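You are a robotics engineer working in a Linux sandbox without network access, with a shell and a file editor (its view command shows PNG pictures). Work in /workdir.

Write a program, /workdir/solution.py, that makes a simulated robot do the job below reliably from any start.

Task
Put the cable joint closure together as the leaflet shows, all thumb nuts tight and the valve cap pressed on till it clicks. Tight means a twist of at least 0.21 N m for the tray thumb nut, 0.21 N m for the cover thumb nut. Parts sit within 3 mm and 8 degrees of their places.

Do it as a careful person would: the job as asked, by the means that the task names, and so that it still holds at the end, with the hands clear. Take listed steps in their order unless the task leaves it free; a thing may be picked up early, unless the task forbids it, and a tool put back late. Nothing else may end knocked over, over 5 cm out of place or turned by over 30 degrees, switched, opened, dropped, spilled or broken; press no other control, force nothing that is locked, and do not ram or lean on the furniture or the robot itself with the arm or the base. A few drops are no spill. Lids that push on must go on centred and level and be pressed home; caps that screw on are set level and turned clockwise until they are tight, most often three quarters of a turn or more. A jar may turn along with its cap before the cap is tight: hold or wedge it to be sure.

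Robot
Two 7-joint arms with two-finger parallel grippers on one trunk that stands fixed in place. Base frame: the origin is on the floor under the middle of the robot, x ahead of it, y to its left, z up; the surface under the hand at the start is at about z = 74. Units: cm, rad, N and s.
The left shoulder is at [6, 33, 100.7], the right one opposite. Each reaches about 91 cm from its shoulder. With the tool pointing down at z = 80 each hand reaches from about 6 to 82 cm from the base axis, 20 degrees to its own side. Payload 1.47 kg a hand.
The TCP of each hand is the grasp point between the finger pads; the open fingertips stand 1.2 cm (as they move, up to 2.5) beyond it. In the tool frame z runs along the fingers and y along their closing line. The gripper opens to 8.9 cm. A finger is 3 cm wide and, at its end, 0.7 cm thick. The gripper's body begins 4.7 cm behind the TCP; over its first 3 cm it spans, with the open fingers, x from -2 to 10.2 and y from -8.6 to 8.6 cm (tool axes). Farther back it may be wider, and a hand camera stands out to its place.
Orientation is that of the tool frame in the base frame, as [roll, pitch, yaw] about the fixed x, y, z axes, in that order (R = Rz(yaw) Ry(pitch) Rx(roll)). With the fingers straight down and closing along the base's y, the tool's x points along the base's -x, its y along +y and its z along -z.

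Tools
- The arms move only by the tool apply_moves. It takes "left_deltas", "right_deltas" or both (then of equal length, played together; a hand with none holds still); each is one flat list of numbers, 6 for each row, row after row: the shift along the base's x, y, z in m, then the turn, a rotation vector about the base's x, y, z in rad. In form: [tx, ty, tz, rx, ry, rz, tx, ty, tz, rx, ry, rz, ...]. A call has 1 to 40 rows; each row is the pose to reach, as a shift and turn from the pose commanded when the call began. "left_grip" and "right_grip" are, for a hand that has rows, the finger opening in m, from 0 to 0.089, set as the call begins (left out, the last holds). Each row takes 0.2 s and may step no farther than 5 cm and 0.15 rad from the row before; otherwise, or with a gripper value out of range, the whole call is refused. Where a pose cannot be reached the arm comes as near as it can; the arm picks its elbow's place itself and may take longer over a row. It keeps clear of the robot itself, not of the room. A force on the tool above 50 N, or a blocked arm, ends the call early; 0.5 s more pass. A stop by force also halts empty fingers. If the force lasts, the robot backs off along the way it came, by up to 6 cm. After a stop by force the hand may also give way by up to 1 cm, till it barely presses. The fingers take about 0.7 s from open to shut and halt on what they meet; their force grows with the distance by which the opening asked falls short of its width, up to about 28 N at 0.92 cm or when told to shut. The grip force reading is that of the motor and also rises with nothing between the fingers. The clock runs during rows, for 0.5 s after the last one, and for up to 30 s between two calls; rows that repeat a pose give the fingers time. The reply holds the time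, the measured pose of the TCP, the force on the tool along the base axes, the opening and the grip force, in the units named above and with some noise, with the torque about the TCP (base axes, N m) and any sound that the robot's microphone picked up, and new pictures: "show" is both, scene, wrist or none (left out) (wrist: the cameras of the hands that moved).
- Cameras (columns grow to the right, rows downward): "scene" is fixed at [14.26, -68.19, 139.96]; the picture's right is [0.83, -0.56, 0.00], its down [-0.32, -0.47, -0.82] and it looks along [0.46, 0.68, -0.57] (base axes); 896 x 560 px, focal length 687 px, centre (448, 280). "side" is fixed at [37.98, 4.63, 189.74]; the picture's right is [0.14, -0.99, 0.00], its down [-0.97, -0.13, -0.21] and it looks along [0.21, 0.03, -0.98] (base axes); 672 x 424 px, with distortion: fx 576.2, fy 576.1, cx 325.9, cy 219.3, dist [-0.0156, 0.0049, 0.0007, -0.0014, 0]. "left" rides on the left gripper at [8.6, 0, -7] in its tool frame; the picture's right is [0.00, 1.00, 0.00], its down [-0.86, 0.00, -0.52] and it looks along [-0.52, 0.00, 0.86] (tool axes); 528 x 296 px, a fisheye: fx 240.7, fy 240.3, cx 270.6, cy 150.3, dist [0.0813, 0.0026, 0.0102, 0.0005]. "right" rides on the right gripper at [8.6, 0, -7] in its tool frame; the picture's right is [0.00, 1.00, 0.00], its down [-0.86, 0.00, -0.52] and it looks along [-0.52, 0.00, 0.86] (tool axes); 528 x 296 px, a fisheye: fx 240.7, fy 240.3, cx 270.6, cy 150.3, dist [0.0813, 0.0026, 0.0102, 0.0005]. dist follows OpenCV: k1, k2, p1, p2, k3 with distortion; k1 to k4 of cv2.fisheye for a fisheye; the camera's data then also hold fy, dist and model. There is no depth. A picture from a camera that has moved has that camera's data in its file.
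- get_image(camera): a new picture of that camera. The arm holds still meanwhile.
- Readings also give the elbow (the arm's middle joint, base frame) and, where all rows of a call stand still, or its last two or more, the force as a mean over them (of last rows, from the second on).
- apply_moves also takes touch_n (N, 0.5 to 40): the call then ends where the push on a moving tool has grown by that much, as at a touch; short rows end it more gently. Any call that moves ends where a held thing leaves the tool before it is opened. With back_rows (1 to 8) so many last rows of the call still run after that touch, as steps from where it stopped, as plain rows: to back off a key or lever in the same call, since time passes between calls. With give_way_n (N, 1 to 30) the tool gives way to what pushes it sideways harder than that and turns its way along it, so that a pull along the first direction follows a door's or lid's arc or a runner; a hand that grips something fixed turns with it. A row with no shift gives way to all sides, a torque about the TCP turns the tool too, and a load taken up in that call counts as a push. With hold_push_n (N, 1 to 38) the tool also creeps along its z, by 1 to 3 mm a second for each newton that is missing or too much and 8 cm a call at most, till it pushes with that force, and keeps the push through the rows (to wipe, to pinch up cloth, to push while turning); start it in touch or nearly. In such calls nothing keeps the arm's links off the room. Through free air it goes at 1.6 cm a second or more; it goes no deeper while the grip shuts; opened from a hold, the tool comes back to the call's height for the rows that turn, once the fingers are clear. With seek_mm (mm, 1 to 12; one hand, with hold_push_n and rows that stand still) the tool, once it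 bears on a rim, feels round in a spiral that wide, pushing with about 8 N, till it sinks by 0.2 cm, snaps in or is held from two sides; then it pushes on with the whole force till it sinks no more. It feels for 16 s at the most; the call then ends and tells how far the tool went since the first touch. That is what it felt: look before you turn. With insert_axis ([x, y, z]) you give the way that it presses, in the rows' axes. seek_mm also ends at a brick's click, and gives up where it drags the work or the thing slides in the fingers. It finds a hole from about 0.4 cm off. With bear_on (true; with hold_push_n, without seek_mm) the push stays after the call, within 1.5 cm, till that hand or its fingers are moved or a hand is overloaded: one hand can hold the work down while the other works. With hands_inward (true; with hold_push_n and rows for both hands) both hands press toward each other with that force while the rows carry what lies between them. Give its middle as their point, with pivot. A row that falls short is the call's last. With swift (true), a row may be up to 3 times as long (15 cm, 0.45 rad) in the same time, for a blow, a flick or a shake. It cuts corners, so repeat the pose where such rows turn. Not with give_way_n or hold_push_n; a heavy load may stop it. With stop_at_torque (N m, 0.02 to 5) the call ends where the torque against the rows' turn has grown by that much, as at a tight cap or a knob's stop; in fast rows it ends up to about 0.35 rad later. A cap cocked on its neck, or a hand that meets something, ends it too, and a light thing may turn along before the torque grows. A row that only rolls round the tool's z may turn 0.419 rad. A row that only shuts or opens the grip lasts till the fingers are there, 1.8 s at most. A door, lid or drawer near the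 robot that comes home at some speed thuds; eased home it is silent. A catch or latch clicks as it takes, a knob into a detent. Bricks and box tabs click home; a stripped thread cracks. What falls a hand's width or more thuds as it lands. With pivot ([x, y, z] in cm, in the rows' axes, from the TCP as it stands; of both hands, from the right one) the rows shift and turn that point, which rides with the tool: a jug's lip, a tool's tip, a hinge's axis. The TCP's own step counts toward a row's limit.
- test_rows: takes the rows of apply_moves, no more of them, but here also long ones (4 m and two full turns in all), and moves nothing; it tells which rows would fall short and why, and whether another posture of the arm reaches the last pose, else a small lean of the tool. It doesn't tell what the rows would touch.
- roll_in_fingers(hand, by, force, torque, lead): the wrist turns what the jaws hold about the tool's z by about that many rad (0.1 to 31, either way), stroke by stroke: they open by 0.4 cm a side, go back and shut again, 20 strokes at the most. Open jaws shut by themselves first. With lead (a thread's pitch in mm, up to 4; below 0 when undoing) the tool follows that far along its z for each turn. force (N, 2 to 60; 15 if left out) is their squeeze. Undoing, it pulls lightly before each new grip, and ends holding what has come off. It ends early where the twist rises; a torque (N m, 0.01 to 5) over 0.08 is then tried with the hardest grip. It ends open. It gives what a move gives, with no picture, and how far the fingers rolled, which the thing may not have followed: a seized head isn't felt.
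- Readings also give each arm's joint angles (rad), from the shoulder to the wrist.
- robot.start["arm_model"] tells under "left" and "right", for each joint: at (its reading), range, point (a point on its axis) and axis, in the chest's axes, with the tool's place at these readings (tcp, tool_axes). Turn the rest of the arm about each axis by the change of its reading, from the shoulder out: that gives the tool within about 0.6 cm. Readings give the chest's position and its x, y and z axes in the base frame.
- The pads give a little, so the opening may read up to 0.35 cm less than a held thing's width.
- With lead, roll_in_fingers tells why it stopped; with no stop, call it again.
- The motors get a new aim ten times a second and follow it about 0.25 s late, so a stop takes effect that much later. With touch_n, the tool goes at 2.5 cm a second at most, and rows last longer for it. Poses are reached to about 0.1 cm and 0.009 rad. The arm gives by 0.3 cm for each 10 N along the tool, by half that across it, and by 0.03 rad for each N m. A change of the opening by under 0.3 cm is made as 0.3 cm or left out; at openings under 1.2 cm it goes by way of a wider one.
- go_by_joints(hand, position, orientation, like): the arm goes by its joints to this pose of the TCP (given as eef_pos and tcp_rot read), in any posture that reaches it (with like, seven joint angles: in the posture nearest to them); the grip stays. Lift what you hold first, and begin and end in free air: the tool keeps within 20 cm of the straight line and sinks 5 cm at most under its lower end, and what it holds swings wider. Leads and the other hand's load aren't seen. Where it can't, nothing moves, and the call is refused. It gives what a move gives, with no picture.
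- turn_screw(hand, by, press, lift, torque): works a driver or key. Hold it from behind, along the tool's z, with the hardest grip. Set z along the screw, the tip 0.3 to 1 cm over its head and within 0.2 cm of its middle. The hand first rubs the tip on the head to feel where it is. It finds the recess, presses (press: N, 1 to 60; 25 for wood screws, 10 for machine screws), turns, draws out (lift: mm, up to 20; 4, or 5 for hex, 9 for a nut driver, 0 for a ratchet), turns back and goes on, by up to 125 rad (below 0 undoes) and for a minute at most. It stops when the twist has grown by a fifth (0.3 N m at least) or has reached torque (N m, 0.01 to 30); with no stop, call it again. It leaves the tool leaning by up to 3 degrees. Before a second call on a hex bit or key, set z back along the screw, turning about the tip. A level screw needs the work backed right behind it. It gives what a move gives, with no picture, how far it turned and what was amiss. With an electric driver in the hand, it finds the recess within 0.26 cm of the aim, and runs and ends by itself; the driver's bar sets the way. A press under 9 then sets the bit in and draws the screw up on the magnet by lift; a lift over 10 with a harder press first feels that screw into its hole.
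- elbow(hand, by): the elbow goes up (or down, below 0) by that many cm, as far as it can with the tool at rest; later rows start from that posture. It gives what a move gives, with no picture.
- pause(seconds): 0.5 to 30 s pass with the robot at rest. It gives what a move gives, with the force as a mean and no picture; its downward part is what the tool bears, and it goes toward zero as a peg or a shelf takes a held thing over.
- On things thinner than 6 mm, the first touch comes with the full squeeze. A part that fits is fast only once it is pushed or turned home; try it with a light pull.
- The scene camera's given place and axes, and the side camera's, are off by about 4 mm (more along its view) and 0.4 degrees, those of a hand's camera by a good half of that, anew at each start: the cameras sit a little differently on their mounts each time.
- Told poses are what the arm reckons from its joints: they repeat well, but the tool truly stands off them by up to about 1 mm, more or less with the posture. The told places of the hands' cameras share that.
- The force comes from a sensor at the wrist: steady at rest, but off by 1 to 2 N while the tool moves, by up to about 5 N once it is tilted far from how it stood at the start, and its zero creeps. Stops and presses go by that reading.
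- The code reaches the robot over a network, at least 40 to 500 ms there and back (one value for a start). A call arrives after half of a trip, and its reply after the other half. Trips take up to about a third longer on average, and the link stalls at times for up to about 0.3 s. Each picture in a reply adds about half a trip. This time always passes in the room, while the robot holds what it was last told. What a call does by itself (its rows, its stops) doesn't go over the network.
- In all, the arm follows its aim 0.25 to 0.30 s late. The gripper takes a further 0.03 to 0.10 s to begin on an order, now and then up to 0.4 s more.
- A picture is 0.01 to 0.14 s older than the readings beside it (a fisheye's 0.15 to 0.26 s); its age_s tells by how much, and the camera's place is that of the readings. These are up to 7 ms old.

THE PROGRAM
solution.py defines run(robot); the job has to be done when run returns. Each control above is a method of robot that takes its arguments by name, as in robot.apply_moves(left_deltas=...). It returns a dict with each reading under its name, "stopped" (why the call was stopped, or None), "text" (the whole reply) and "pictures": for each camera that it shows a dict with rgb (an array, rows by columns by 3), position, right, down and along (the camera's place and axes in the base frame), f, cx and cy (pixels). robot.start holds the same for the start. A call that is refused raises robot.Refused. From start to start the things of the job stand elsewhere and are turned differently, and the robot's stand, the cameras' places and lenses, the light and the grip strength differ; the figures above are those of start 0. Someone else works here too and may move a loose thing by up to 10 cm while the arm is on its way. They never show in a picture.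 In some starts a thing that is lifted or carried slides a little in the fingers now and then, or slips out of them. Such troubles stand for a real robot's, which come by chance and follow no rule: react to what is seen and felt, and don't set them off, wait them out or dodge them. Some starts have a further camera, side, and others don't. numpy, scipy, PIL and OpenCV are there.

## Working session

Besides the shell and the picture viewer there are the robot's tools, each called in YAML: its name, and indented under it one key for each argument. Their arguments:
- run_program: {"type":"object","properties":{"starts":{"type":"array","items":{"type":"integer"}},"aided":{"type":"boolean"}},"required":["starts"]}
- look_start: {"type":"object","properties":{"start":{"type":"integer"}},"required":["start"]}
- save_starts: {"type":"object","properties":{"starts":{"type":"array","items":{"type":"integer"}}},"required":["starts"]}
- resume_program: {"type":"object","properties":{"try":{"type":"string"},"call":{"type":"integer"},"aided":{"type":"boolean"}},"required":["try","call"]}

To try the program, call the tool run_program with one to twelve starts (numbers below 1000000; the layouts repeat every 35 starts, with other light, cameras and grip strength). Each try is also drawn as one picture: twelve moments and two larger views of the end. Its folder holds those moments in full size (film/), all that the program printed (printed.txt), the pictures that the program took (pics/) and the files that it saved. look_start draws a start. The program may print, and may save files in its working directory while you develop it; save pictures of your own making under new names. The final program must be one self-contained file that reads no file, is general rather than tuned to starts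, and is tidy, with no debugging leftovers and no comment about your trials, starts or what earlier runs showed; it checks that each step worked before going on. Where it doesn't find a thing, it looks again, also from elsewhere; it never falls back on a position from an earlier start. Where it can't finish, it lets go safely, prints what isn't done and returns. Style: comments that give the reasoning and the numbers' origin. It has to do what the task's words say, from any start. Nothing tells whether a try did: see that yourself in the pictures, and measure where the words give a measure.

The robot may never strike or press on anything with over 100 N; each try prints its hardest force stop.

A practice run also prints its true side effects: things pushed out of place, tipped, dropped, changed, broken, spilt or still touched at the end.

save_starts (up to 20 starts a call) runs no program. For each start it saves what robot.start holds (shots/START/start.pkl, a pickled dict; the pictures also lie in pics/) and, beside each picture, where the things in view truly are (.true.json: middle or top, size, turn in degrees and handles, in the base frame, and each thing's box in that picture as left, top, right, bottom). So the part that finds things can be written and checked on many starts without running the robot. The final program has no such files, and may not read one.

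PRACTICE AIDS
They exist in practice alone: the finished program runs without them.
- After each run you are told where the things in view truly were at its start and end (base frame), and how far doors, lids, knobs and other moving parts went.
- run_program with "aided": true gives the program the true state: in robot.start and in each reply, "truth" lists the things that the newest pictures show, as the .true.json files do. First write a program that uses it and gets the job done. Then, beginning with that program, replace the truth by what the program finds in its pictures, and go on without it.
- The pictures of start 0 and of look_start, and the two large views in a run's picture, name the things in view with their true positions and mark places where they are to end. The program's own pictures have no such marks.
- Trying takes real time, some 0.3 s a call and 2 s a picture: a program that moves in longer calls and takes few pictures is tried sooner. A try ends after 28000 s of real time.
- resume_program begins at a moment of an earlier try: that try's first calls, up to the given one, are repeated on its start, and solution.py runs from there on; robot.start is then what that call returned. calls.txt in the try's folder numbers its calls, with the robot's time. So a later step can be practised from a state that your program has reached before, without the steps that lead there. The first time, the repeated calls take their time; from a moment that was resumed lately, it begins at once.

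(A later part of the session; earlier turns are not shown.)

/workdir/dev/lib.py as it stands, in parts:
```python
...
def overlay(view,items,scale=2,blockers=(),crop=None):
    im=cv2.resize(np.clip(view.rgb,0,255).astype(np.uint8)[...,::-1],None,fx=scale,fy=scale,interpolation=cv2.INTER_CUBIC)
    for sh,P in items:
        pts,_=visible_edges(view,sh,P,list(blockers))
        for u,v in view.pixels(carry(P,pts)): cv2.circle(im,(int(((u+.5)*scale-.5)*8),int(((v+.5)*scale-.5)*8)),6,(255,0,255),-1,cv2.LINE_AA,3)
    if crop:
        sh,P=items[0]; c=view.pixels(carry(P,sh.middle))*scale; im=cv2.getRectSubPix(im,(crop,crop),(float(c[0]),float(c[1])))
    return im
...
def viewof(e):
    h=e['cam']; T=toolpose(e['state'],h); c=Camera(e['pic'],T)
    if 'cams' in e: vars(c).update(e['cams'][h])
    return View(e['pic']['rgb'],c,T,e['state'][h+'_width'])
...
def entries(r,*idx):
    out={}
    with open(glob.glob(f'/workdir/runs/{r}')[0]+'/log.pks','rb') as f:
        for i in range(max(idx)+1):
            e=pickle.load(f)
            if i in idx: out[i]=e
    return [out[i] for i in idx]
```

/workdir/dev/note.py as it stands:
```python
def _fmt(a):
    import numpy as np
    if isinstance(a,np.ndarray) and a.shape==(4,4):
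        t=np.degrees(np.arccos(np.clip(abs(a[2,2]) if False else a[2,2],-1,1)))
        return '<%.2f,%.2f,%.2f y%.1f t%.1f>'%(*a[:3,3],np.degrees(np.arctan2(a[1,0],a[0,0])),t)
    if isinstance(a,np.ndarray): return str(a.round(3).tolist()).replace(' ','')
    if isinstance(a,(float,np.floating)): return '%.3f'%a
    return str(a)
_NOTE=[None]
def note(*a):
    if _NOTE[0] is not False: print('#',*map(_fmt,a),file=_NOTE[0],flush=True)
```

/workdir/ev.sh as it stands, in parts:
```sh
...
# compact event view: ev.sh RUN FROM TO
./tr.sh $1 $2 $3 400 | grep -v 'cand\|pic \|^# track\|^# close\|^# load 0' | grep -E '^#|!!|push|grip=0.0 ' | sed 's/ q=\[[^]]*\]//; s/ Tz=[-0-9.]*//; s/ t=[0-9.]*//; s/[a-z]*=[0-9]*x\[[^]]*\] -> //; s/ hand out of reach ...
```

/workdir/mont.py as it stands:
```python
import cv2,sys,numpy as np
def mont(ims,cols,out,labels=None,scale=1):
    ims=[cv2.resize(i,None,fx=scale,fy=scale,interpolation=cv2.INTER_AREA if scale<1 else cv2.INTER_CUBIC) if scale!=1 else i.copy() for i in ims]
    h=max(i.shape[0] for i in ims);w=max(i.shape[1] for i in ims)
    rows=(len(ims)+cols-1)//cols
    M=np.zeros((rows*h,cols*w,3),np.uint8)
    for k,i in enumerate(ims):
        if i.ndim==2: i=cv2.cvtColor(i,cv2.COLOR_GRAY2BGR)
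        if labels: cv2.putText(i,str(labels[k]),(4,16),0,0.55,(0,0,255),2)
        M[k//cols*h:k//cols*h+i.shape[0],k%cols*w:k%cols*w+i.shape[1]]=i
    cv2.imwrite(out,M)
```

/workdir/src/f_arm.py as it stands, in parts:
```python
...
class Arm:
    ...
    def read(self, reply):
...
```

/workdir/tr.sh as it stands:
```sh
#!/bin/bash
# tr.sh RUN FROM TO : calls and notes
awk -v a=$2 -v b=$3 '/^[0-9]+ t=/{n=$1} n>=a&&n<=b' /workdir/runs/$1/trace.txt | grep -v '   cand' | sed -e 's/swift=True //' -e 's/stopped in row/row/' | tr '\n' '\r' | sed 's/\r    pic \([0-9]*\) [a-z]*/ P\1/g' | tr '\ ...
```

```bash
cd /workdir; ./tr.sh 020_start287 120 152 400 | sed 's/ q=\[[^]]*\]//; s/ Tz=[-0-9.]*//; s/ t=[0-9.]*//' | grep 'touch\|PLAN\|seated\|inhand' | cut -c1-170;  ./tr.sh 020_start302 88 97 400 | sed 's/ q=\[[^]]*\]//; s/ Tz=[-0-9.]*//; s/ t=[0-9.]*//' | cut -c1-170; python3 - <<'E' | grep -v '^#'
exec(open('dev/lib.py').read())
a,b=entries('020_start302',45,47)
ims=[]
for e in (a,b):
    v=viewof(e); v.rgb=(v.rgb/255)**0.6*255
    ims.append(overlay(v,[],2))
cv2.imwrite('/tmp/o.png',np.vstack(ims))
E
```

```text
121 touch_n=4.0 right=10x[0.0,0.0,-4.5,0.0,0.0,-0.0] -> p=[54.85,-11.81,80.18] F=[0.0,0.4,0.5] w=5.4 g=21.7 !! row 10 (right hand): touch
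# touch green tray [0.073,-0.049,0.577]
# seated green tray 0.873 [-0.021,0.063,0.026] [-0.012,-0.001,0.002]
# PLAN green tray 0.000 right True 0.700 <54.85,-11.71,77.23 y95.1 t0.6> <54.63,-9.20,79.58 y95.1 t179.4> <54.58,-9.26,79.58 y95.0 t180.0> 5.400 <54.79,-11.73,77.20 y95.0
126 touch_n=6 right=5x[0.01,-0.27,-6.79,-0.0,-0.0,0.0] -> p=[54.66,-9.31,82.75] F=[0.0,0.6,0.4] w=6.76 g=0.0 P55
127 touch_n=4 right=8x[-0.01,-0.01,-3.24,0.0,-0.0,0.0] -> p=[54.66,-9.32,80.99] F=[-0.3,0.8,1.5] w=6.76 g=0.0 !! row 7 (right hand): touch
# PLAN green tray 0.000 right True 0.700 <54.84,-11.82,77.22 y95.2 t0.0> <55.07,-14.31,79.60 y95.2 t180.0> <55.01,-14.23,79.58 y95.0 t180.0> 5.400 <54.79,-11.73,77.20 y95
134 touch_n=6 right=5x[0.0,0.05,-6.82,-0.0,-0.0,0.0] -> p=[54.99,-14.3,82.79] F=[0.2,0.3,0.5] w=6.76 g=0.1 P60
135 touch_n=4 right=8x[0.05,-0.13,-3.23,-0.0,-0.0,0.0] -> p=[55.12,-14.41,81.0] F=[-0.4,0.6,1.1] w=6.76 g=0.1 !! row 7 (right hand): touch
# PLAN green tray 0.000 left True 0.700 <54.82,-11.85,77.24 y95.1 t0.1> <54.60,-9.36,79.62 y-84.9 t179.9> <54.57,-9.24,79.58 y-85.0 t180.0> 5.400 <54.79,-11.73,77.20 y95.
142 touch_n=6 left=5x[-0.02,-0.13,-6.79,-0.0,0.0,-0.0] -> p=[54.6,-9.51,82.83] F=[0.0,-0.6,-0.1] w=6.8 g=0.0 P65
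143 touch_n=4 left=8x[-0.03,0.05,-3.29,-0.0,0.0,-0.0] -> p=[54.6,-9.49,80.84] F=[0.0,-1.0,0.2] w=6.8 g=0.0 !! row 7 (left hand): touch
# PLAN green tray 0.000 right True 0.700 <54.81,-11.84,77.25 y95.2 t1.7> <54.97,-14.33,79.63 y-84.8 t178.3> <54.57,-9.24,79.58 y95.0 t180.0> 5.400 <54.79,-11.73,77.20 y-8
150 touch_n=6 right=5x[0.23,0.2,-6.81,0.0,-0.0,-0.0] -> p=[54.92,-14.09,82.83] F=[0.2,0.3,0.7] w=6.76 g=0.1 P70
151 touch_n=4 right=8x[0.09,-0.23,-3.22,0.0,0.0,-0.0] -> p=[55.0,-14.33,79.58] F=[0.4,0.4,0.7] w=6.76 g=0.0
88 hold_push_n=12.0 right=8x[0.0,0.0,0.0,0.0,0.0,0.0] -> p=[58.71,-18.4,79.87] F=[-6.0,-1.2,11.6] w=1.2 g=28.1
# pressed earth link [-0.015,0.018,0.022] [-6.0,-1.2,11.6]
89 right_grip=0.018 right=1x[0.0,0.0,0.0,0.0,0.0,-0.0] -> p=[58.7,-18.32,79.84] F=[-0.5,2.0,0.4] w=1.77 g=0.1
90 right=5x[-0.0,0.03,7.0,0.0,0.0,-0.0] -> p=[58.71,-18.41,86.24] F=[-0.3,-0.2,0.2] w=1.79 g=0.0 P41
# track shell 0.843 <58.49,-8.68,73.97 y-88.9 t0.2> [0.025,-0.031,-0.023]
# seated earth link 0.684 [0.02,0.008,-0.034] [0.002,0.003,0.008]
# PLAN blue tray 0.000 right True 0.700 <30.63,-12.67,74.00 y-87.5 t0.0> <30.63,-12.67,76.38 y92.5 t180.0> <58.49,-8.67,77.55 y91.1 t179.8> 5.400 <58.49,-8.68,75.17 y-88.
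91 right_grip=0.068 right=10x[-28.08,5.74,0.14,0.0,0.01,1.6] -> p=[30.56,-12.67,86.39] F=[-0.4,-0.1,0.4] w=6.76 g=0.1 P42
# track blue tray 0.883 <30.60,-12.46,74.00 y-87.4 t0.0> [-0.036,0.206,0.0]
92 touch_n=6 right=5x[-0.01,0.21,-6.8,0.0,-0.0,0.0] -> p=[30.65,-12.45,79.6] F=[-0.4,-0.1,0.4] w=6.76 g=0.0 P43
# track blue tray 0.870 <30.67,-12.46,74.00 y-87.4 t0.0> [0.073,0.001,0.0]
# track blue tray 0.872 <30.65,-12.46,74.00 y-87.3 t0.0> [-0.024,-0.002,0.0]
93 touch_n=4 right=8x[0.03,-0.0,-3.21,0.0,-0.0,0.0] -> p=[30.66,-12.46,76.37] F=[-0.4,0.1,0.1] w=6.76 g=0.2
94 right_grip=0.0 right=1x[0.0,0.0,0.0,0.0,-0.0,0.0] -> p=[30.64,-12.47,76.37] F=[-0.5,0.3,0.8] w=5.45 g=27.9
# gripped 0.050 [-0.006,-0.006,-0.008]
95 right=3x[0.0,0.0,4.0,0.0,-0.0,-0.0] -> p=[30.64,-12.46,80.4] F=[-0.4,0.3,-0.4] w=5.45 g=27.8
# load 0.800
96 right=10x[27.81,5.78,8.62,-0.0,-0.0,-0.03] -> p=[58.4,-6.68,88.97] F=[-0.2,0.0,-0.4] w=5.41 g=27.8 P44
# inhand blue tray 0.092 [0.221,0.033,-0.051] 0.058 0.216 0.351 0.504
# track shell 0.833 <58.55,-8.70,74.02 y-89.0 t0.2> [0.054,-0.021,0.046]
97 right=4x[0.11,-2.07,-5.2,0.0,0.0,-0.0] -> p=[58.53,-8.74,83.76] F=[-0.5,0.3,-0.2] w=5.41 g=28.0
```

View /tmp/o.png

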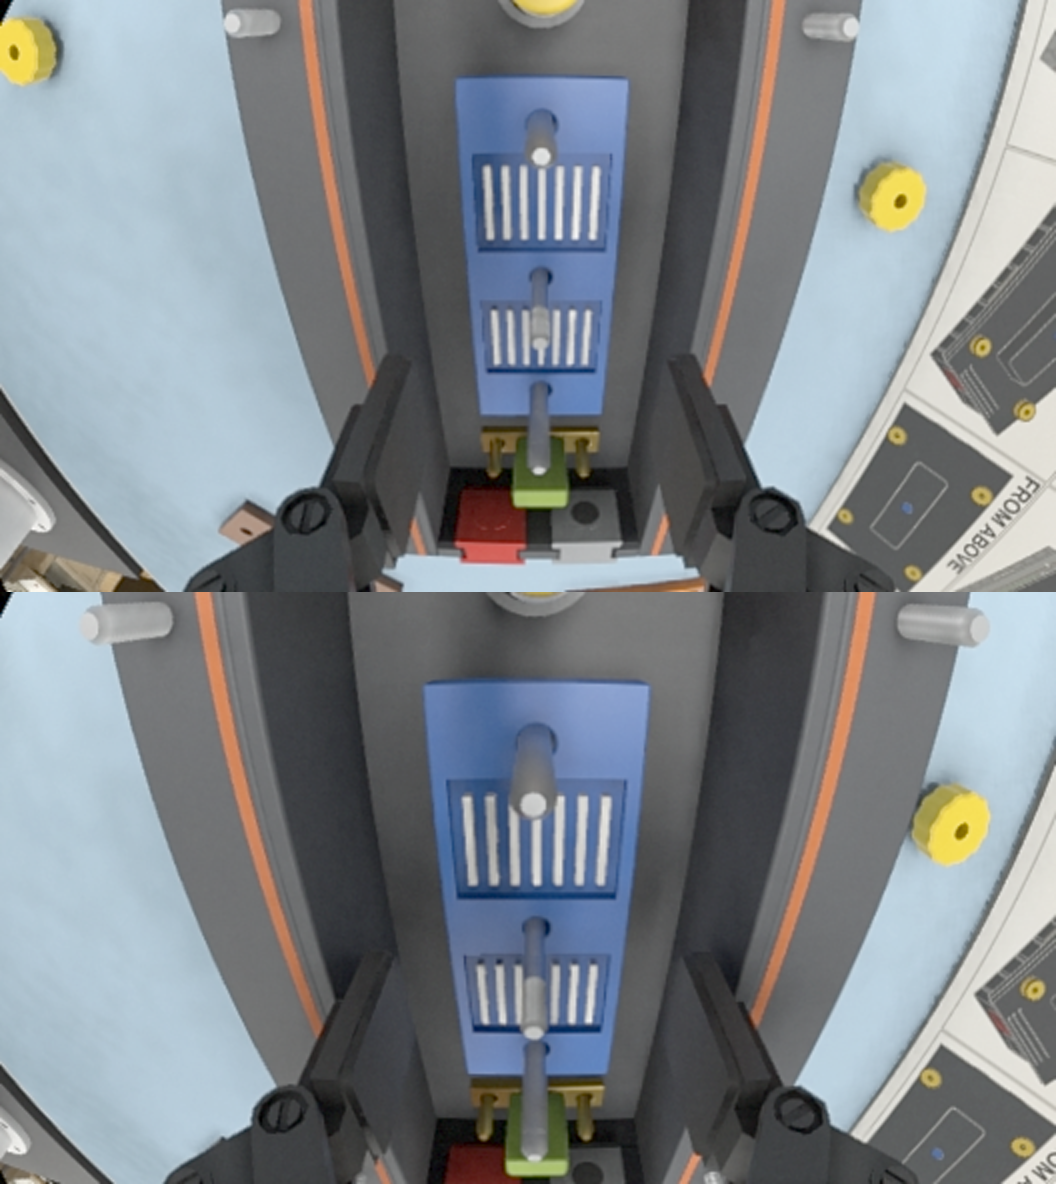

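```bash
cd /workdir; ./tr.sh 020_start288 268 331 400 | sed 's/ Tz=[-0-9.]*//; s/ t=[0-9.]*//; s/ g=[0-9.]*//; s/left=[0-9]*x\[[^]]*\] -> //; s/hand out of reach.*//' | cut -c1-190
```

```text
268 p=[43.41,47.29,81.24] F=[-0.2,0.0,-3.9] w=5.0 q=[-0.1,0.0,-0.3,2.5,0.0,0.6,-0.4]
# load 3.500
269 p=[47.95,11.75,88.98] F=[-0.1,-0.1,-3.5] w=5.0 q=[0.3,0.1,0.1,2.2,-0.0,0.9,-0.7] P116
# inhand cover -0.025 [-0.018,0.018,0.021] 0.002 0.528 0.538 0.562
270 p=[47.23,13.63,85.46] F=[-0.1,0.0,-3.4] w=5.0 q=[0.3,0.1,0.1,2.3,-0.0,0.8,-0.7]
271 touch_n=4.0 p=[47.29,13.55,83.01] F=[0.1,-0.4,-2.6] w=5.0 q=[0.3,0.2,0.1,2.3,-0.0,0.7,-0.7] !! row 7 (left hand): touch
# touch cover [0.069,-0.042,0.003]
272 hold_push_n=10.0 p=[47.36,13.53,82.99] F=[-0.9,0.7,6.1] w=5.0 q=[0.3,0.2,0.1,2.3,-0.0,0.7,-0.7]
# pressed cover [0.149,-0.076,-0.017] [-0.9,0.7,6.1]
273 left_grip=0.056 p=[47.37,13.52,83.01] F=[-0.2,0.0,0.0] w=5.56 q=[0.3,0.2,0.1,2.3,-0.0,0.7,-0.7]
274 p=[47.15,13.62,89.53] F=[-0.1,-0.1,-0.1] w=5.56 q=[0.3,0.0,0.1,2.2,-0.0,0.9,-0.7] P117
# seated cover 0.718 [0.002,0.086,-0.02] [-0.001,-0.005,-0.003]
# PLAN cover thumb nut 0.000 left True 0.700 <72.55,16.20,74.00 y0.0 t0.0> <72.55,16.20,76.93 y60.0 t180.0> <37.70,19.43,83.37 y52.2 t179.7> 2.700 <37.71,19.43,80.44 y-7.8 t0.3>
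275 left_grip=0.041 p=[72.61,16.17,86.9] F=[-0.2,-0.2,0.0] w=4.07 q=[0.3,0.9,-0.2,1.0,0.2,1.3,1.2] P118
# track cover thumb nut 0.054 <71.81,16.93,74.00 y0.0 t0.0> [-0.74,0.731,0.0]
# SETBACK cover thumb nut it is not where it was
276 left_grip=0.089 p=[72.57,16.2,80.09] F=[-0.3,-0.2,-0.1] w=8.88 q=[0.0,1.0,0.4,1.1,-0.3,1.1,-2.0] P119
277 left_grip=0.089 p=[72.56,16.19,83.17] F=[-0.5,-0.3,0.0] w=8.88 q=[0.2,0.9,0.0,1.0,-0.0,1.2,0.0] P120
278 left_grip=0.089 p=[72.57,16.18,80.08] F=[-0.6,-0.5,-0.1] w=8.88 q=[0.4,1.0,-0.3,1.1,0.3,1.1,2.0] P121
# close 0.000 <72.47,16.43,74.00 y7.3 t0.0>
279 left_grip=0.089 p=[55.36,8.08,92.95] F=[0.0,-0.1,-0.4] w=8.88 q=[0.7,0.1,-0.1,2.2,-0.4,0.5,0.8] P122
280 left_grip=0.089 p=[79.39,8.1,92.97] F=[-0.3,-0.1,-0.1] w=8.88 q=[0.4,0.9,-0.1,1.0,-0.1,0.8,0.4] P123
281 left_grip=0.089 p=[79.42,24.08,93.02] F=[-0.2,0.0,-0.3] w=8.88 q=[0.2,0.7,-0.0,1.4,-0.1,0.7,0.2] P124
282 left_grip=0.089 p=[55.43,23.99,92.91] F=[-0.1,-0.1,-0.3] w=8.88 q=[0.3,-0.1,-0.1,2.4,-0.2,0.4,0.4] P125
283 left_grip=0.089 p=[50.34,32.71,80.12] F=[0.2,-0.1,0.0] w=8.88 q=[0.3,0.2,-0.3,2.3,0.1,0.6,-2.2] P126
284 left_grip=0.089 p=[50.33,32.72,84.15] F=[0.1,-0.3,-0.1] w=8.88 q=[0.3,0.1,-0.3,2.3,0.0,0.7,-0.0] P127
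285 left_grip=0.089 p=[50.35,32.71,83.14] F=[0.1,-0.2,-0.2] w=8.88 q=[0.3,0.1,-0.3,2.3,0.1,0.7,2.1] P128
# close 0.782 <50.29,32.81,74.00 y-127.3 t0.0>
# found again cover thumb nut <50.29,32.81,74.00 y-127.3 t0.0>
# PLAN cover thumb nut 0.000 left True 0.700 <50.29,32.81,74.00 y-127.3 t0.0> <50.29,32.81,76.93 y37.7 t180.0> <37.70,19.43,83.37 y37.2 t179.7> 2.700 <37.71,19.43,80.44 y-127.8 t0.3>
286 left_grip=0.041 p=[50.3,32.8,86.95] F=[-0.1,-0.2,-0.2] w=4.12 q=[0.2,0.0,-0.2,2.3,0.0,0.8,0.6] P129
# track cover thumb nut 0.836 <50.32,32.83,74.00 y-127.3 t0.0> [0.031,0.019,0.0]
287 touch_n=6 p=[50.3,32.82,80.11] F=[0.0,-0.2,0.0] w=4.12 q=[0.3,0.2,-0.3,2.3,0.1,0.6,0.6] P130
# track cover thumb nut 0.775 <50.36,32.84,74.00 y-127.3 t0.0> [0.039,0.016,0.0]
# track cover thumb nut 0.837 <50.33,32.83,73.97 y-127.3 t0.0> [-0.032,-0.015,-0.028]
288 touch_n=4 p=[50.31,32.8,76.91] F=[0.0,-0.4,-0.4] w=4.12 q=[0.3,0.3,-0.3,2.3,0.2,0.5,0.5]
289 left_grip=0.0 p=[50.3,32.8,76.9] F=[-0.2,-0.4,-0.1] w=2.79 q=[0.3,0.3,-0.3,2.3,0.2,0.5,0.5]
# gripped 0.090 [-0.029,-0.029,-0.003]
290 p=[50.28,32.79,80.91] F=[-0.3,-0.2,-0.3] w=2.79 q=[0.3,0.2,-0.3,2.3,0.1,0.6,0.6]
# load 0.300
291 p=[37.72,19.43,89.02] F=[-0.1,-0.4,-0.3] w=2.79 q=[0.5,-0.3,-0.1,2.6,-0.0,0.9,1.1] P131
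# inhand cover thumb nut -0.029 [-0.025,-0.005,0.038] 0.061 0.591 0.611 0.682
# track cover 0.733 <47.43,13.57,79.81 y-67.9 t0.3> [0.193,-0.032,0.025]
# stud [-0.137,0.002,0.0] 0.581
292 p=[37.77,19.43,85.15] F=[-0.1,-0.4,0.1] w=2.79 q=[0.5,-0.2,-0.1,2.6,-0.0,0.7,1.1]
293 touch_n=4.0 p=[37.76,19.44,84.34] F=[-0.7,-0.1,-0.2] w=2.79 q=[0.5,-0.2,-0.1,2.7,-0.0,0.7,1.1] !! row 4 (left hand): touch
# touch cover thumb nut [0.01,0.021,0.969]
294 hold_push_n=6.0 p=[37.72,19.48,83.98] F=[-3.9,3.2,6.1] w=2.79 q=[0.5,-0.2,-0.1,2.7,-0.0,0.7,1.1]
# push cover thumb nut [-0.03,0.061,0.609]
295 hold_push_n=4 p=[37.67,19.43,83.91] F=[-3.9,1.0,2.2] w=2.79 q=[0.9,-0.2,-0.5,2.7,-0.1,0.7,-2.6]
296 left_grip=0.037 p=[37.81,19.42,83.87] F=[0.1,-0.2,-0.4] w=3.72 q=[0.2,-0.2,0.2,2.7,0.1,0.7,2.5]
297 stop_at_torque=0.1 left_grip=0.0225 p=[37.75,19.43,83.74] F=[0.1,-0.3,0.2] w=2.79 q=[0.8,-0.2,-0.4,2.7,-0.1,0.7,-2.5]
298 left_grip=0.037 p=[37.76,19.41,83.75] F=[-0.4,-0.1,-0.3] w=3.67 q=[0.3,-0.2,0.1,2.7,0.1,0.7,2.6]
299 stop_at_torque=0.1 left_grip=0.0225 p=[37.76,19.44,83.65] F=[0.2,-0.8,-0.2] w=2.75 q=[0.8,-0.2,-0.4,2.7,-0.1,0.7,-2.6]
300 left_grip=0.037 p=[37.67,19.42,83.69] F=[-0.1,-0.1,-0.1] w=3.67 q=[0.3,-0.2,0.1,2.7,0.1,0.7,2.5]
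301 stop_at_torque=0.1 left_grip=0.0225 p=[37.71,19.45,83.57] F=[0.1,-0.2,-0.1] w=2.75 q=[0.8,-0.2,-0.4,2.7,-0.1,0.7,-2.6]
302 left_grip=0.037 p=[37.68,19.43,83.66] F=[-0.4,-0.1,0.0] w=3.67 q=[0.3,-0.2,0.2,2.7,0.1,0.7,2.6]
303 stop_at_torque=0.1 left_grip=0.0225 p=[37.66,19.42,83.54] F=[0.1,-0.6,-0.1] w=2.75 q=[0.8,-0.2,-0.4,2.7,-0.1,0.7,-2.6]
304 left_grip=0.037 p=[37.68,19.44,83.52] F=[0.0,-0.1,-0.1] w=3.67 q=[0.3,-0.2,0.1,2.7,0.1,0.7,2.6]
305 stop_at_torque=0.1 left_grip=0.0225 p=[37.66,19.4,83.42] F=[0.2,-0.3,0.0] w=2.75 q=[0.8,-0.2,-0.4,2.7,-0.1,0.7,-2.6]
306 left_grip=0.037 p=[37.66,19.42,83.63] F=[-0.3,-0.3,0.0] w=3.67 q=[0.2,-0.2,0.2,2.7,0.1,0.7,2.5]
307 stop_at_torque=0.1 left_grip=0.0225 p=[37.65,19.39,83.56] F=[-1.4,0.5,2.7] w=2.75 q=[0.8,-0.2,-0.4,2.7,-0.1,0.7,-2.5]
308 left_grip=0.037 p=[37.63,19.39,83.42] F=[-0.1,-0.1,-0.3] w=3.67 q=[0.2,-0.2,0.2,2.7,0.1,0.7,2.5]
309 stop_at_torque=0.1 left_grip=0.0225 p=[37.61,19.41,83.37] F=[-0.6,-0.4,-0.3] w=2.69 q=[0.5,-0.2,-0.1,2.7,-0.0,0.7,0.1] !! row 8 (left hand): the torque grew by the amount asked
310 left_grip=0.037 p=[37.72,19.38,83.37] F=[-0.2,-0.2,-0.1] w=3.63 q=[0.4,-0.2,0.0,2.7,0.0,0.7,1.0]
311 left_grip=0.0 p=[37.71,19.43,83.36] F=[0.8,-1.7,-0.1] w=2.75 q=[0.4,-0.2,0.0,2.7,0.0,0.7,0.9]
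312 left_grip=0.0 p=[37.71,19.43,83.36] F=[0.5,-1.4,-0.4] w=2.75 q=[0.4,-0.2,0.0,2.7,0.0,0.7,0.8]
313 left_grip=0.0 p=[37.71,19.42,83.36] F=[-0.7,0.1,0.3] w=2.75 q=[0.4,-0.2,-0.0,2.7,0.0,0.7,0.8]
314 left_grip=0.0 p=[37.73,19.43,83.36] F=[0.5,-1.1,-0.4] w=2.79 q=[0.4,-0.2,-0.0,2.7,0.0,0.7,0.7]
315 left_grip=0.0 p=[37.75,19.42,83.36] F=[-0.3,-0.4,0.0] w=2.79 q=[0.4,-0.2,-0.0,2.7,0.0,0.7,0.6]
316 left_grip=0.0 p=[37.76,19.42,83.36] F=[0.0,-0.4,0.2] w=2.79 q=[0.4,-0.2,-0.0,2.7,-0.0,0.7,0.6]
317 left_grip=0.0 p=[37.7,19.4,83.36] F=[-0.6,0.0,0.7] w=2.75 q=[0.4,-0.2,-0.0,2.7,-0.0,0.7,0.5]
318 left_grip=0.0 p=[37.7,19.39,83.36] F=[-0.1,-0.3,-0.4] w=2.73 q=[0.4,-0.2,-0.0,2.7,-0.0,0.7,0.4]
319 left_grip=0.0 p=[37.72,19.39,83.36] F=[-0.8,-0.6,-0.1] w=2.73 q=[0.4,-0.2,-0.0,2.7,-0.0,0.7,0.4]
# twist [0.11,0.15,0.29,0.2,0.18,0.15,0.11,0.11,0.31]
320 left_grip=0.033 p=[37.72,19.39,83.35] F=[-0.4,-0.3,-0.2] w=3.32 q=[0.4,-0.2,-0.0,2.7,-0.0,0.7,0.4]
321 p=[37.7,19.42,90.38] F=[0.0,-0.1,-0.1] w=3.36 q=[0.4,-0.3,-0.0,2.6,-0.0,0.9,0.4] P132
# track cover 0.776 <47.36,13.54,79.78 y-67.7 t0.3> [-0.064,-0.021,-0.026]
# seated cover thumb nut 0.815 [-0.018,0.005,0.24] [-0.001,-0.001,-0.0]
# PLAN cover thumb nut 0.000 left False 0.700 <86.60,40.32,74.00 y0.0 t0.0> <86.09,40.32,77.02 y0.0 t150.0> <66.99,40.00,77.02 y-0.0 t150.0> 2.700 <67.50,40.00,74.00 y0.0 t0.0>
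322 left_grip=0.041 p=[81.06,40.33,85.7] F=[-0.9,0.2,0.1] w=4.12 q=[-0.0,0.8,-0.1,1.4,0.3,0.4,-0.3] P133
# track cover thumb nut 0.041 <86.97,39.61,74.00 y0.0 t0.0> [0.371,-0.705,0.0]
# SETBACK cover thumb nut it is not where it was
323 left_grip=0.089 p=[88.01,40.64,88.85] F=[-4.1,2.5,5.1] w=8.63 q=[-0.2,1.1,0.2,0.8,-0.2,0.8,-2.1] !! stops so far: 1 / row 12 (left hand): the arm was blocked (hand on something outside) 
324 p=[87.82,40.42,99.33] F=[-0.3,-0.5,0.1] w=8.84 q=[-0.2,1.0,0.2,0.7,-0.2,0.9,-2.1] !! stops so far: 1
325 go_by_joints hand=left position=[53.79, 37.45, 100.0] orientation=[3.14, 0.0, 0.09] like=[-0.09, 0.0, 0.0, 1.6, 0.0, 1.5, 0.0] -> p=[53.69,37.48,99.99] F=[-0.4,-0.1,-0.3] w=8.84 q=[-0.1,
326 left_grip=0.089 p=[88.03,40.38,88.65] F=[-4.0,2.1,4.8] w=8.63 q=[-0.2,1.1,0.3,0.8,-0.3,0.8,-2.0] !! stops so far: 2 / row 23 (left hand): the arm was blocked (hand on something outside) 
# SETBACK cover thumb nut the left hand met something
327 left_grip=0.089 p=[88.19,40.3,88.62] F=[-4.7,2.0,5.6] w=8.63 q=[-0.2,1.2,0.3,0.7,-0.3,0.8,-2.0] !! stops so far: 3 / row 5 (left hand): the arm was blocked (hand on something outside) P1
328 p=[87.9,39.98,99.35] F=[0.0,-0.4,0.0] w=8.84 q=[-0.2,1.0,0.3,0.7,-0.2,0.9,-2.0] !! stops so far: 3
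329 go_by_joints hand=left position=[53.81, 37.24, 100.0] orientation=[3.14, 0.0, 0.09] like=[-0.09, 0.0, 0.0, 1.6, 0.0, 1.5, 0.0] -> p=[53.78,37.25,99.95] F=[-0.2,-0.3,-0.1] w=8.84 q=[-0.1,
330 left_grip=0.089 p=[87.64,40.33,89.1] F=[-3.2,2.2,3.8] w=8.71 q=[-0.2,1.2,0.2,0.7,-0.2,0.9,-2.0] !! stops so far: 4, the hardest at 50 N / row 23 (left hand): the force on the tool passed
# SETBACK cover thumb nut the left hand met something
331 left_grip=0.089 p=[87.64,40.27,88.57] F=[-4.7,1.9,5.3] w=8.67 q=[-0.2,1.1,0.2,0.8,-0.2,0.8,-2.0] !! stops so far: 5, the hardest at 50 N / row 5 (left hand): the arm was blocked (hand on
```

View /workdir/runs/020_start295/film.png

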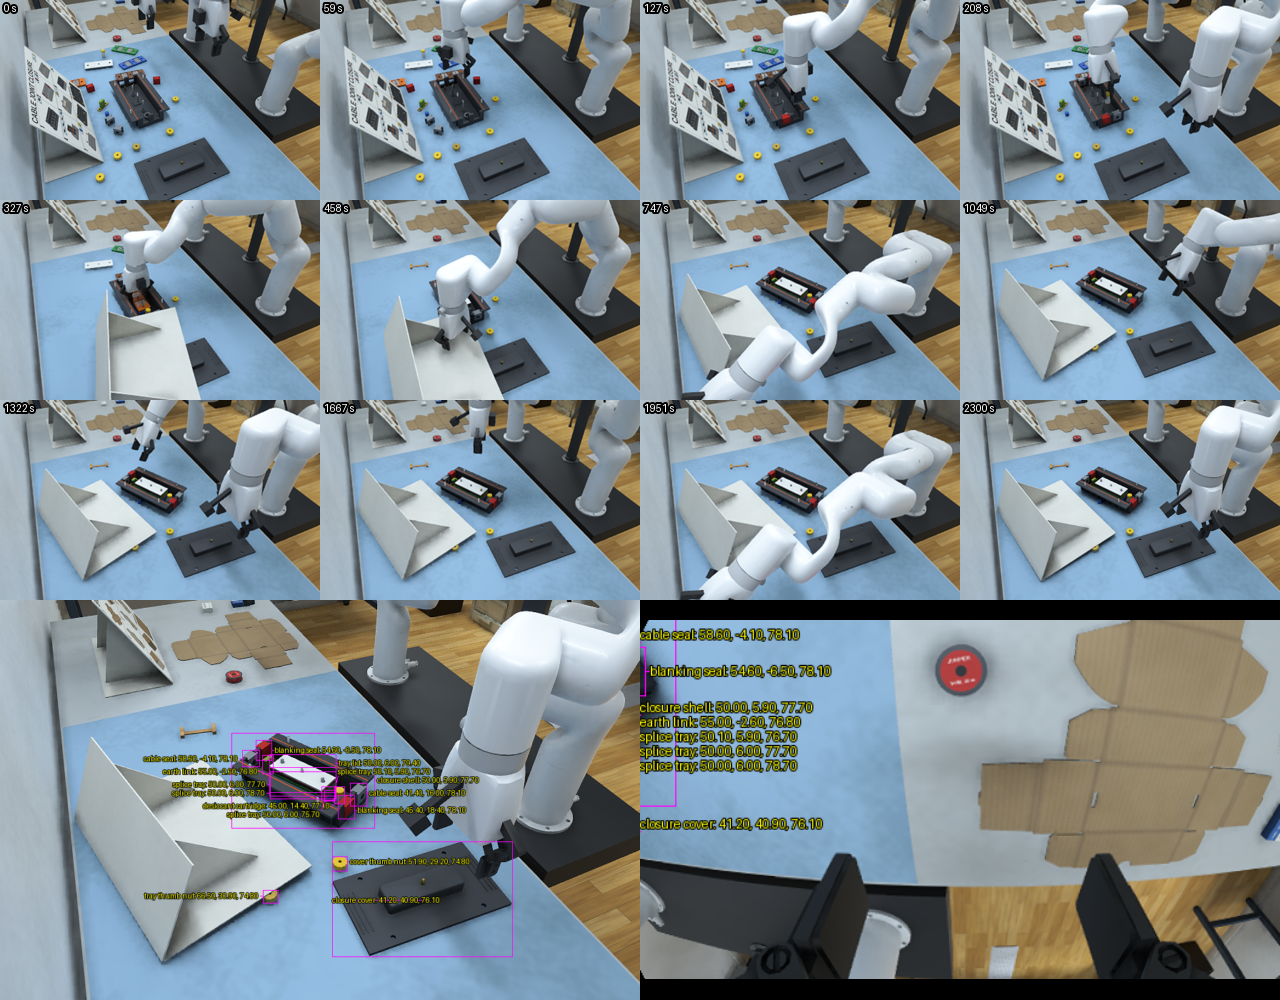

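```bash
cd /workdir; ./tr.sh 020_start295 156 203 400 | sed 's/ Tz=[-0-9.]*//; s/ t=[0-9.]*//; s/ g=[0-9.]*//; s/ q=\[[^]]*\]//; s/[a-z]*=[0-9]*x\[[^]]*\] -> //; s/hand out of reach.*//; s/_grip=0.089//; s/ w=8.8.//' | grep -v elbow | cut -c1-150; echo; grep -n 'track shell\|SETBACK\|found again\|track cover [0-9]' runs/020_start288/trace.txt | sed -n '21,32p' | cut -c1-130
```

```text
156 right_grip=0.06 p=[57.24,9.15,81.35] F=[0.1,-0.5,0.0] w=5.95
157 p=[57.12,9.18,87.94] F=[0.8,-0.4,0.1] w=5.95 P66
# track shell 0.852 <57.23,9.17,74.02 y-86.0 t0.1> [0.033,0.005,0.004]
# seated tray lid 0.912 [-0.03,0.012,0.05] [0.002,-0.0,-0.001]
# PLAN tray thumb nut 0.000 left True 0.700 <65.89,30.97,74.00 y0.0 t0.0> <65.89,30.97,76.93 y30.0 t180.0> <57.22,9.15,82.55 y34.0 t179.9> 2.700 <57.2
159 p=[44.0,-50.04,97.98] F=[0.3,-0.6,0.3] w=5.95
160 left_grip=0.041 p=[65.89,30.89,86.9] F=[0.3,-0.2,-0.2] w=4.03 P67
# track tray thumb nut 0.029 <66.70,31.77,74.00 y0.0 t0.0> [0.808,0.792,0.0]
# SETBACK tray thumb nut it is not where it was
161 left p=[65.83,30.91,83.47] F=[0.0,0.5,-0.1] !! stops so far: 1, the hardest at 50 N / row 13 (left hand): the force on the tool passed its limit a
162 p=[65.78,30.93,99.93] F=[0.6,-0.1,-0.7] !! stops so far: 1, the hardest at 50 N
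163 go_by_joints hand=left position=[53.98, 31.33, 100.0] orientation=[3.14, 0.0, -0.04] like=[0.04, 0.0, 0.0, 1.6, 0.0, 1.5, 0.0] -> p=[54.01,31.35,1
164 left p=[66.5,31.34,81.45] F=[-0.8,4.6,16.4] w=9.0 !! stops so far: 1, the hardest at 50 N P69
165 left p=[65.84,30.14,80.23] F=[1.7,-3.1,16.6] w=9.0 !! stops so far: 1, the hardest at 50 N P70
166 left p=[65.5,31.47,80.65] F=[0.5,0.8,1.6] w=8.93 !! stops so far: 2, the hardest at 50 N / row 14 (left hand): the force on the tool passed its li
167 p=[65.46,31.42,99.88] F=[0.4,0.2,-0.8] !! stops so far: 2, the hardest at 50 N
168 go_by_joints hand=left position=[53.99, 31.77, 100.0] orientation=[3.14, 0.0, -0.03] like=[0.03, 0.0, 0.0, 1.6, 0.0, 1.5, 0.0] -> p=[54.01,31.78,1
169 left p=[65.93,30.88,80.62] F=[-2.6,-0.6,8.2] w=9.0 !! stops so far: 2, the hardest at 50 N P72
# close 0.212 <65.94,30.95,74.00 y71.2 t0.0>
170 left p=[49.13,22.9,92.38] F=[-0.4,-0.5,1.0] !! stops so far: 2, the hardest at 50 N P73
171 left p=[73.16,22.85,92.79] F=[-0.2,0.3,0.8] !! stops so far: 2, the hardest at 50 N P74
172 left p=[73.21,38.77,92.84] F=[-0.1,0.2,1.4] !! stops so far: 2, the hardest at 50 N P75
173 left p=[49.18,38.77,92.77] F=[0.4,-0.1,0.7] !! stops so far: 2, the hardest at 50 N P76
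174 left p=[37.22,51.76,90.81] F=[0.0,-0.3,1.1] !! stops so far: 2, the hardest at 50 N P77
175 left p=[59.34,51.77,90.79] F=[-0.1,-0.5,0.6] !! stops so far: 2, the hardest at 50 N P78
176 left p=[77.33,29.81,90.81] F=[-0.2,-0.2,0.6] !! stops so far: 2, the hardest at 50 N P79
178 left p=[59.26,26.9,90.82] F=[0.0,0.0,1.1] !! stops so far: 2, the hardest at 50 N P80
179 left p=[69.28,2.82,90.82] F=[-0.4,-0.4,0.9] !! stops so far: 2, the hardest at 50 N P81
180 left p=[51.29,2.83,90.8] F=[-0.1,-0.3,0.7] !! stops so far: 2, the hardest at 50 N P82
181 left p=[33.31,2.93,90.83] F=[-0.5,-0.2,1.1] !! stops so far: 2, the hardest at 50 N P83
182 left p=[35.22,26.81,90.79] F=[0.1,-0.4,1.0] !! stops so far: 2, the hardest at 50 N P84
184 p=[44.01,49.99,98.05] F=[0.0,-0.5,0.0] !! stops so far: 2, the hardest at 50 N
185 right p=[37.3,-52.26,91.28] F=[0.4,-0.6,0.0] !! stops so far: 2, the hardest at 50 N P85
186 right p=[59.32,-52.22,91.3] F=[0.5,-0.4,-0.2] !! stops so far: 2, the hardest at 50 N P86
187 right p=[77.32,-30.19,91.27] F=[0.5,-0.4,0.1] !! stops so far: 2, the hardest at 50 N P87
188 right p=[59.29,-27.25,91.31] F=[0.1,-0.5,-0.2] !! stops so far: 2, the hardest at 50 N P88
189 right p=[69.28,-3.24,91.31] F=[0.0,-0.7,0.2] !! stops so far: 2, the hardest at 50 N P89
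190 right p=[51.33,-3.21,91.25] F=[0.3,-0.6,0.1] !! stops so far: 2, the hardest at 50 N P90
191 right p=[33.37,-3.19,91.36] F=[0.3,-0.3,0.5] !! stops so far: 2, the hardest at 50 N P91
192 right p=[35.23,-27.21,91.31] F=[0.5,-0.4,0.0] !! stops so far: 2, the hardest at 50 N P92
194 p=[44.01,-50.07,98.06] F=[0.4,-0.4,0.4] !! stops so far: 2, the hardest at 50 N
196 left p=[92.64,57.64,90.22] F=[-2.5,-0.4,3.7] !! left 
197 p=[92.6,57.7,99.89] F=[-0.7,-0.7,1.8] !! stops so far: 3, the hardest at 50 N
198 go_by_joints hand=left position=[52.18, 46.14, 100.0] orientation=[3.14, 0.0, 0.28] like=[-0.28, 0.0, 0.0, 1.6, 0.0, 1.5, 0.0] -> p=[52.27,46.14,1
199 left p=[92.72,57.22,89.96] F=[-3.5,-1.8,4.2] !! left 
# SETBACK tray thumb nut the left hand met something
200 left p=[67.46,31.97,89.61] F=[-0.2,0.0,-0.6] !! stops so far: 5, the hardest at 50 N / row 11 (left hand): the force on the tool passed its limit 
201 p=[67.53,32.09,100.14] F=[-0.3,-0.2,-0.2] !! stops so far: 5, the hardest at 50 N
202 go_by_joints hand=left position=[54.0, 32.2, 100.0] orientation=[3.14, 0.0, -0.02] like=[0.02, 0.0, 0.0, 1.6, 0.0, 1.5, 0.0] -> p=[54.06,32.23,99.
203 left p=[65.85,30.9,80.18] F=[0.3,-0.2,-0.1] !! stops so far: 5, the hardest at 50 N P96

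423:# track shell 0.825 <47.23,13.63,73.97 y-67.8 t0.2> [0.011,0.077,-0.018]
442:# track shell 0.838 <47.16,13.59,73.94 y-67.9 t0.2> [-0.062,-0.032,-0.033]
451:# track shell 0.859 <47.12,13.62,73.94 y-67.9 t0.2> [-0.041,0.029,-0.004]
458:# SETBACK tray thumb nut it is not where it was
502:# found again tray thumb nut <52.43,36.28,75.60 y44.1 t180.0>
531:# found again tray thumb nut <58.52,28.00,75.60 y-25.1 t180.0>
560:# found again tray thumb nut <58.78,27.90,75.34 y137.0 t90.0>
589:# found again tray thumb nut <58.54,27.96,75.34 y120.1 t90.0>
618:# found again tray thumb nut <58.67,28.01,74.00 y92.6 t0.0>
635:# track shell 0.800 <47.28,13.62,73.97 y-67.8 t0.3> [0.157,-0.006,0.037]
679:# track shell 0.862 <47.22,13.62,73.95 y-67.8 t0.3> [-0.061,-0.002,-0.02]
684:# track shell 0.857 <47.26,13.60,73.98 y-67.8 t0.3> [0.043,-0.019,0.03]
```

```bash
cd /workdir; for r in 295 288; do n=$(awk '/^[0-9]+ t=/{n=$1} /PLAN orange/{print n; exit}' runs/020_start$r/trace.txt); ./tr.sh 020_start$r $n $((n+9)) 400 | sed 's/ Tz=[-0-9.]*//; s/ t=[0-9.]*//; s/ g=[0-9.]*//; s/hand out of reach.*//' | grep -v 'seated\|track orange' | cut -c1-200; grep 'cand colourless' runs/020_start$r/trace.txt | head -1; done
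```

```text
99 right=5x[-0.01,-0.01,7.0,-0.0,0.0,0.0] -> p=[57.39,9.07,84.27] F=[0.7,-0.4,-0.3] w=5.95 q=[0.8,0.8,-0.1,1.2,0.1,1.1,-1.0] P45
# track shell 0.824 <57.35,9.13,74.00 y-86.7 t0.1> [-0.057,-0.026,-0.065]
# PLAN orange tray 0.000 right True 0.700 <82.24,-15.29,74.00 y-1.9 t0.0> <77.03,-15.11,76.69 y-1.9 t165.0> <57.64,3.91,78.88 y93.4 t164.9> 5.400 <57.34,9.12,76.20 y93.3 t0.1>
100 right_grip=0.068 right=11x[17.05,-24.1,2.08,0.21,-0.2,-1.65] -> p=[74.42,-15.01,86.35] F=[0.4,-0.4,-0.2] w=6.77 q=[0.6,0.8,-0.5,1.3,0.4,0.8,0.1] P46
101 touch_n=6 right=5x[1.7,-0.04,-6.57,-0.0,0.0,-0.0] -> p=[76.11,-15.02,79.81] F=[0.3,-0.2,0.1] w=6.77 q=[0.6,1.0,-0.4,1.3,0.4,0.8,0.1] P47
102 touch_n=4 right=8x[0.83,-0.05,-3.12,-0.0,0.0,-0.0] -> p=[76.94,-15.08,76.65] F=[-0.5,-0.6,-0.2] w=6.77 q=[0.6,1.1,-0.5,1.2,0.4,0.7,0.1]
103 right_grip=0.0 right=1x[0.0,0.0,0.0,0.0,0.0,0.0] -> p=[76.94,-15.09,76.63] F=[0.1,-0.5,0.0] w=5.4 q=[0.6,1.1,-0.5,1.2,0.4,0.7,0.1]
# gripped 0.000 [-0.017,0.016,-0.042]
104 right=3x[0.0,0.0,4.0,0.0,0.0,-0.0] -> p=[76.91,-15.09,80.62] F=[0.5,-0.2,-0.4] w=5.4 q=[0.6,1.0,-0.5,1.2,0.4,0.8,0.1]
# load 0.500
105 right=12x[-19.71,26.15,8.36,-0.0,-0.0,1.66] -> p=[57.3,11.08,89.0] F=[0.4,-0.7,-0.6] w=5.45 q=[0.7,0.7,-0.0,1.4,0.3,1.0,-1.1] P48
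# inhand orange tray 0.007 [0.019,0.06,0.008] -0.007 0.457 0.458 0.789
# SETBACK orange tray it has slid in the fingers
106 right=9x[-21.01,-16.83,0.0,0.01,0.0,0.0] -> p=[36.22,-5.79,88.99] F=[0.6,-0.4,-0.5] w=5.45 q=[0.7,-0.2,-0.0,2.5,0.4,0.7,-1.2] P49
# inhand orange tray 0.047 [0.004,0.022,0.016] 0.005 0.709 0.716 0.791
107 touch_n=4.0 right=29x[0.01,-0.02,-12.88,-0.0,0.0,0.0] -> p=[36.22,-5.79,76.63] F=[0.4,-0.3,0.3] w=5.45 q=[0.7,0.2,0.1,2.6,0.7,0.3,-1.6] !! row 29 (right hand): touch
108 right_grip=0.06 right=1x[0.0,0.0,0.0,-0.0,-0.0,0.0] -> p=[36.21,-5.77,76.62] F=[0.4,-0.1,-0.1] w=5.95 q=[0.7,0.2,0.1,2.6,0.7,0.3,-1.6]
#    cand colourless 0.727 <78.22,11.07,74.00 y0.1 t0.0> 3.000
99 right=5x[-0.03,0.0,7.0,0.0,0.0,0.0] -> p=[57.15,11.78,84.29] F=[0.7,-0.6,0.3] w=5.96 q=[0.7,0.9,0.0,1.1,-0.0,1.2,-0.8] P45
# track shell 0.861 <57.15,11.74,73.94 y-90.1 t0.3> [-0.004,-0.028,0.058]
# PLAN orange tray 0.000 right True 0.700 <82.40,-18.17,74.00 y17.0 t0.0> <79.80,-18.97,76.69 y17.0 t165.0> <57.13,9.04,78.84 y90.0 t165.2> 5.400 <57.14,11.75,76.14 y89.9 t0.3>
100 right_grip=0.068 right=11x[20.18,-31.51,2.06,0.23,-0.16,-1.27] -> p=[77.27,-19.74,86.34] F=[0.1,-0.5,0.2] w=6.76 q=[0.3,0.8,-0.3,1.2,0.3,0.8,-0.3] P46
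101 touch_n=6 right=5x[1.72,0.64,-6.57,-0.0,0.0,-0.01] -> p=[79.02,-19.08,79.74] F=[0.5,-0.2,0.0] w=6.76 q=[0.3,1.0,-0.2,1.1,0.3,0.8,-0.3] P47
102 touch_n=4 right=8x[0.75,0.17,-3.2,-0.0,0.0,-0.0] -> p=[79.77,-18.93,76.51] F=[0.6,-0.1,0.3] w=6.76 q=[0.3,1.1,-0.2,1.1,0.3,0.8,-0.3]
103 right_grip=0.0 right=1x[0.0,0.0,0.0,-0.0,0.0,0.0] -> p=[79.79,-18.92,76.63] F=[-0.1,-0.2,2.4] w=5.4 q=[0.3,1.1,-0.2,1.0,0.3,0.8,-0.2]
# gripped 0.000 [0.013,-0.005,0.061]
104 right=3x[0.0,0.0,4.0,-0.0,0.0,-0.0] -> p=[79.69,-18.9,80.47] F=[0.3,-0.5,-0.7] w=5.4 q=[0.3,1.0,-0.2,1.1,0.3,0.8,-0.2]
# load 0.700
105 right=12x[-22.61,32.6,8.46,-0.0,-0.0,1.28] -> p=[57.14,13.66,88.99] F=[1.4,-0.8,-1.1] w=5.44 q=[0.6,0.7,0.1,1.3,0.1,1.0,-1.0] P48
# inhand orange tray -0.053 [-0.083,0.055,0.083] -0.113 0.292 0.283 0.459
# track shell 0.140 <57.14,11.74,73.95 y-89.7 t0.3> [-0.009,-0.0,0.009]
106 right=13x[-13.14,-63.68,9.0,-0.2,0.2,-1.56] -> p=[43.97,-50.01,98.02] F=[0.6,-0.4,-0.5] w=5.44 q=[0.0,-0.2,-0.4,2.2,-0.1,1.1,-0.3]
107 left_grip=0.089 left=12x[-3.46,-46.42,-5.02,0.0,-0.45,-0.0] -> p=[40.49,3.5,92.99] F=[-0.3,-0.1,-0.1] w=8.88 q=[0.0,-0.3,0.8,2.5,-0.3,0.5,1.0] P49
108 left_grip=0.089 left=9x[24.01,0.03,-0.01,0.0,0.0,-0.0] -> p=[64.59,3.63,92.94] F=[-0.1,-0.1,-0.1] w=8.88 q=[-0.0,0.5,0.6,1.7,-0.8,0.7,1.0] P50
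#    cand colourless 0.766 <77.82,11.48,74.00 y-0.3 t0.0> 3.000
```

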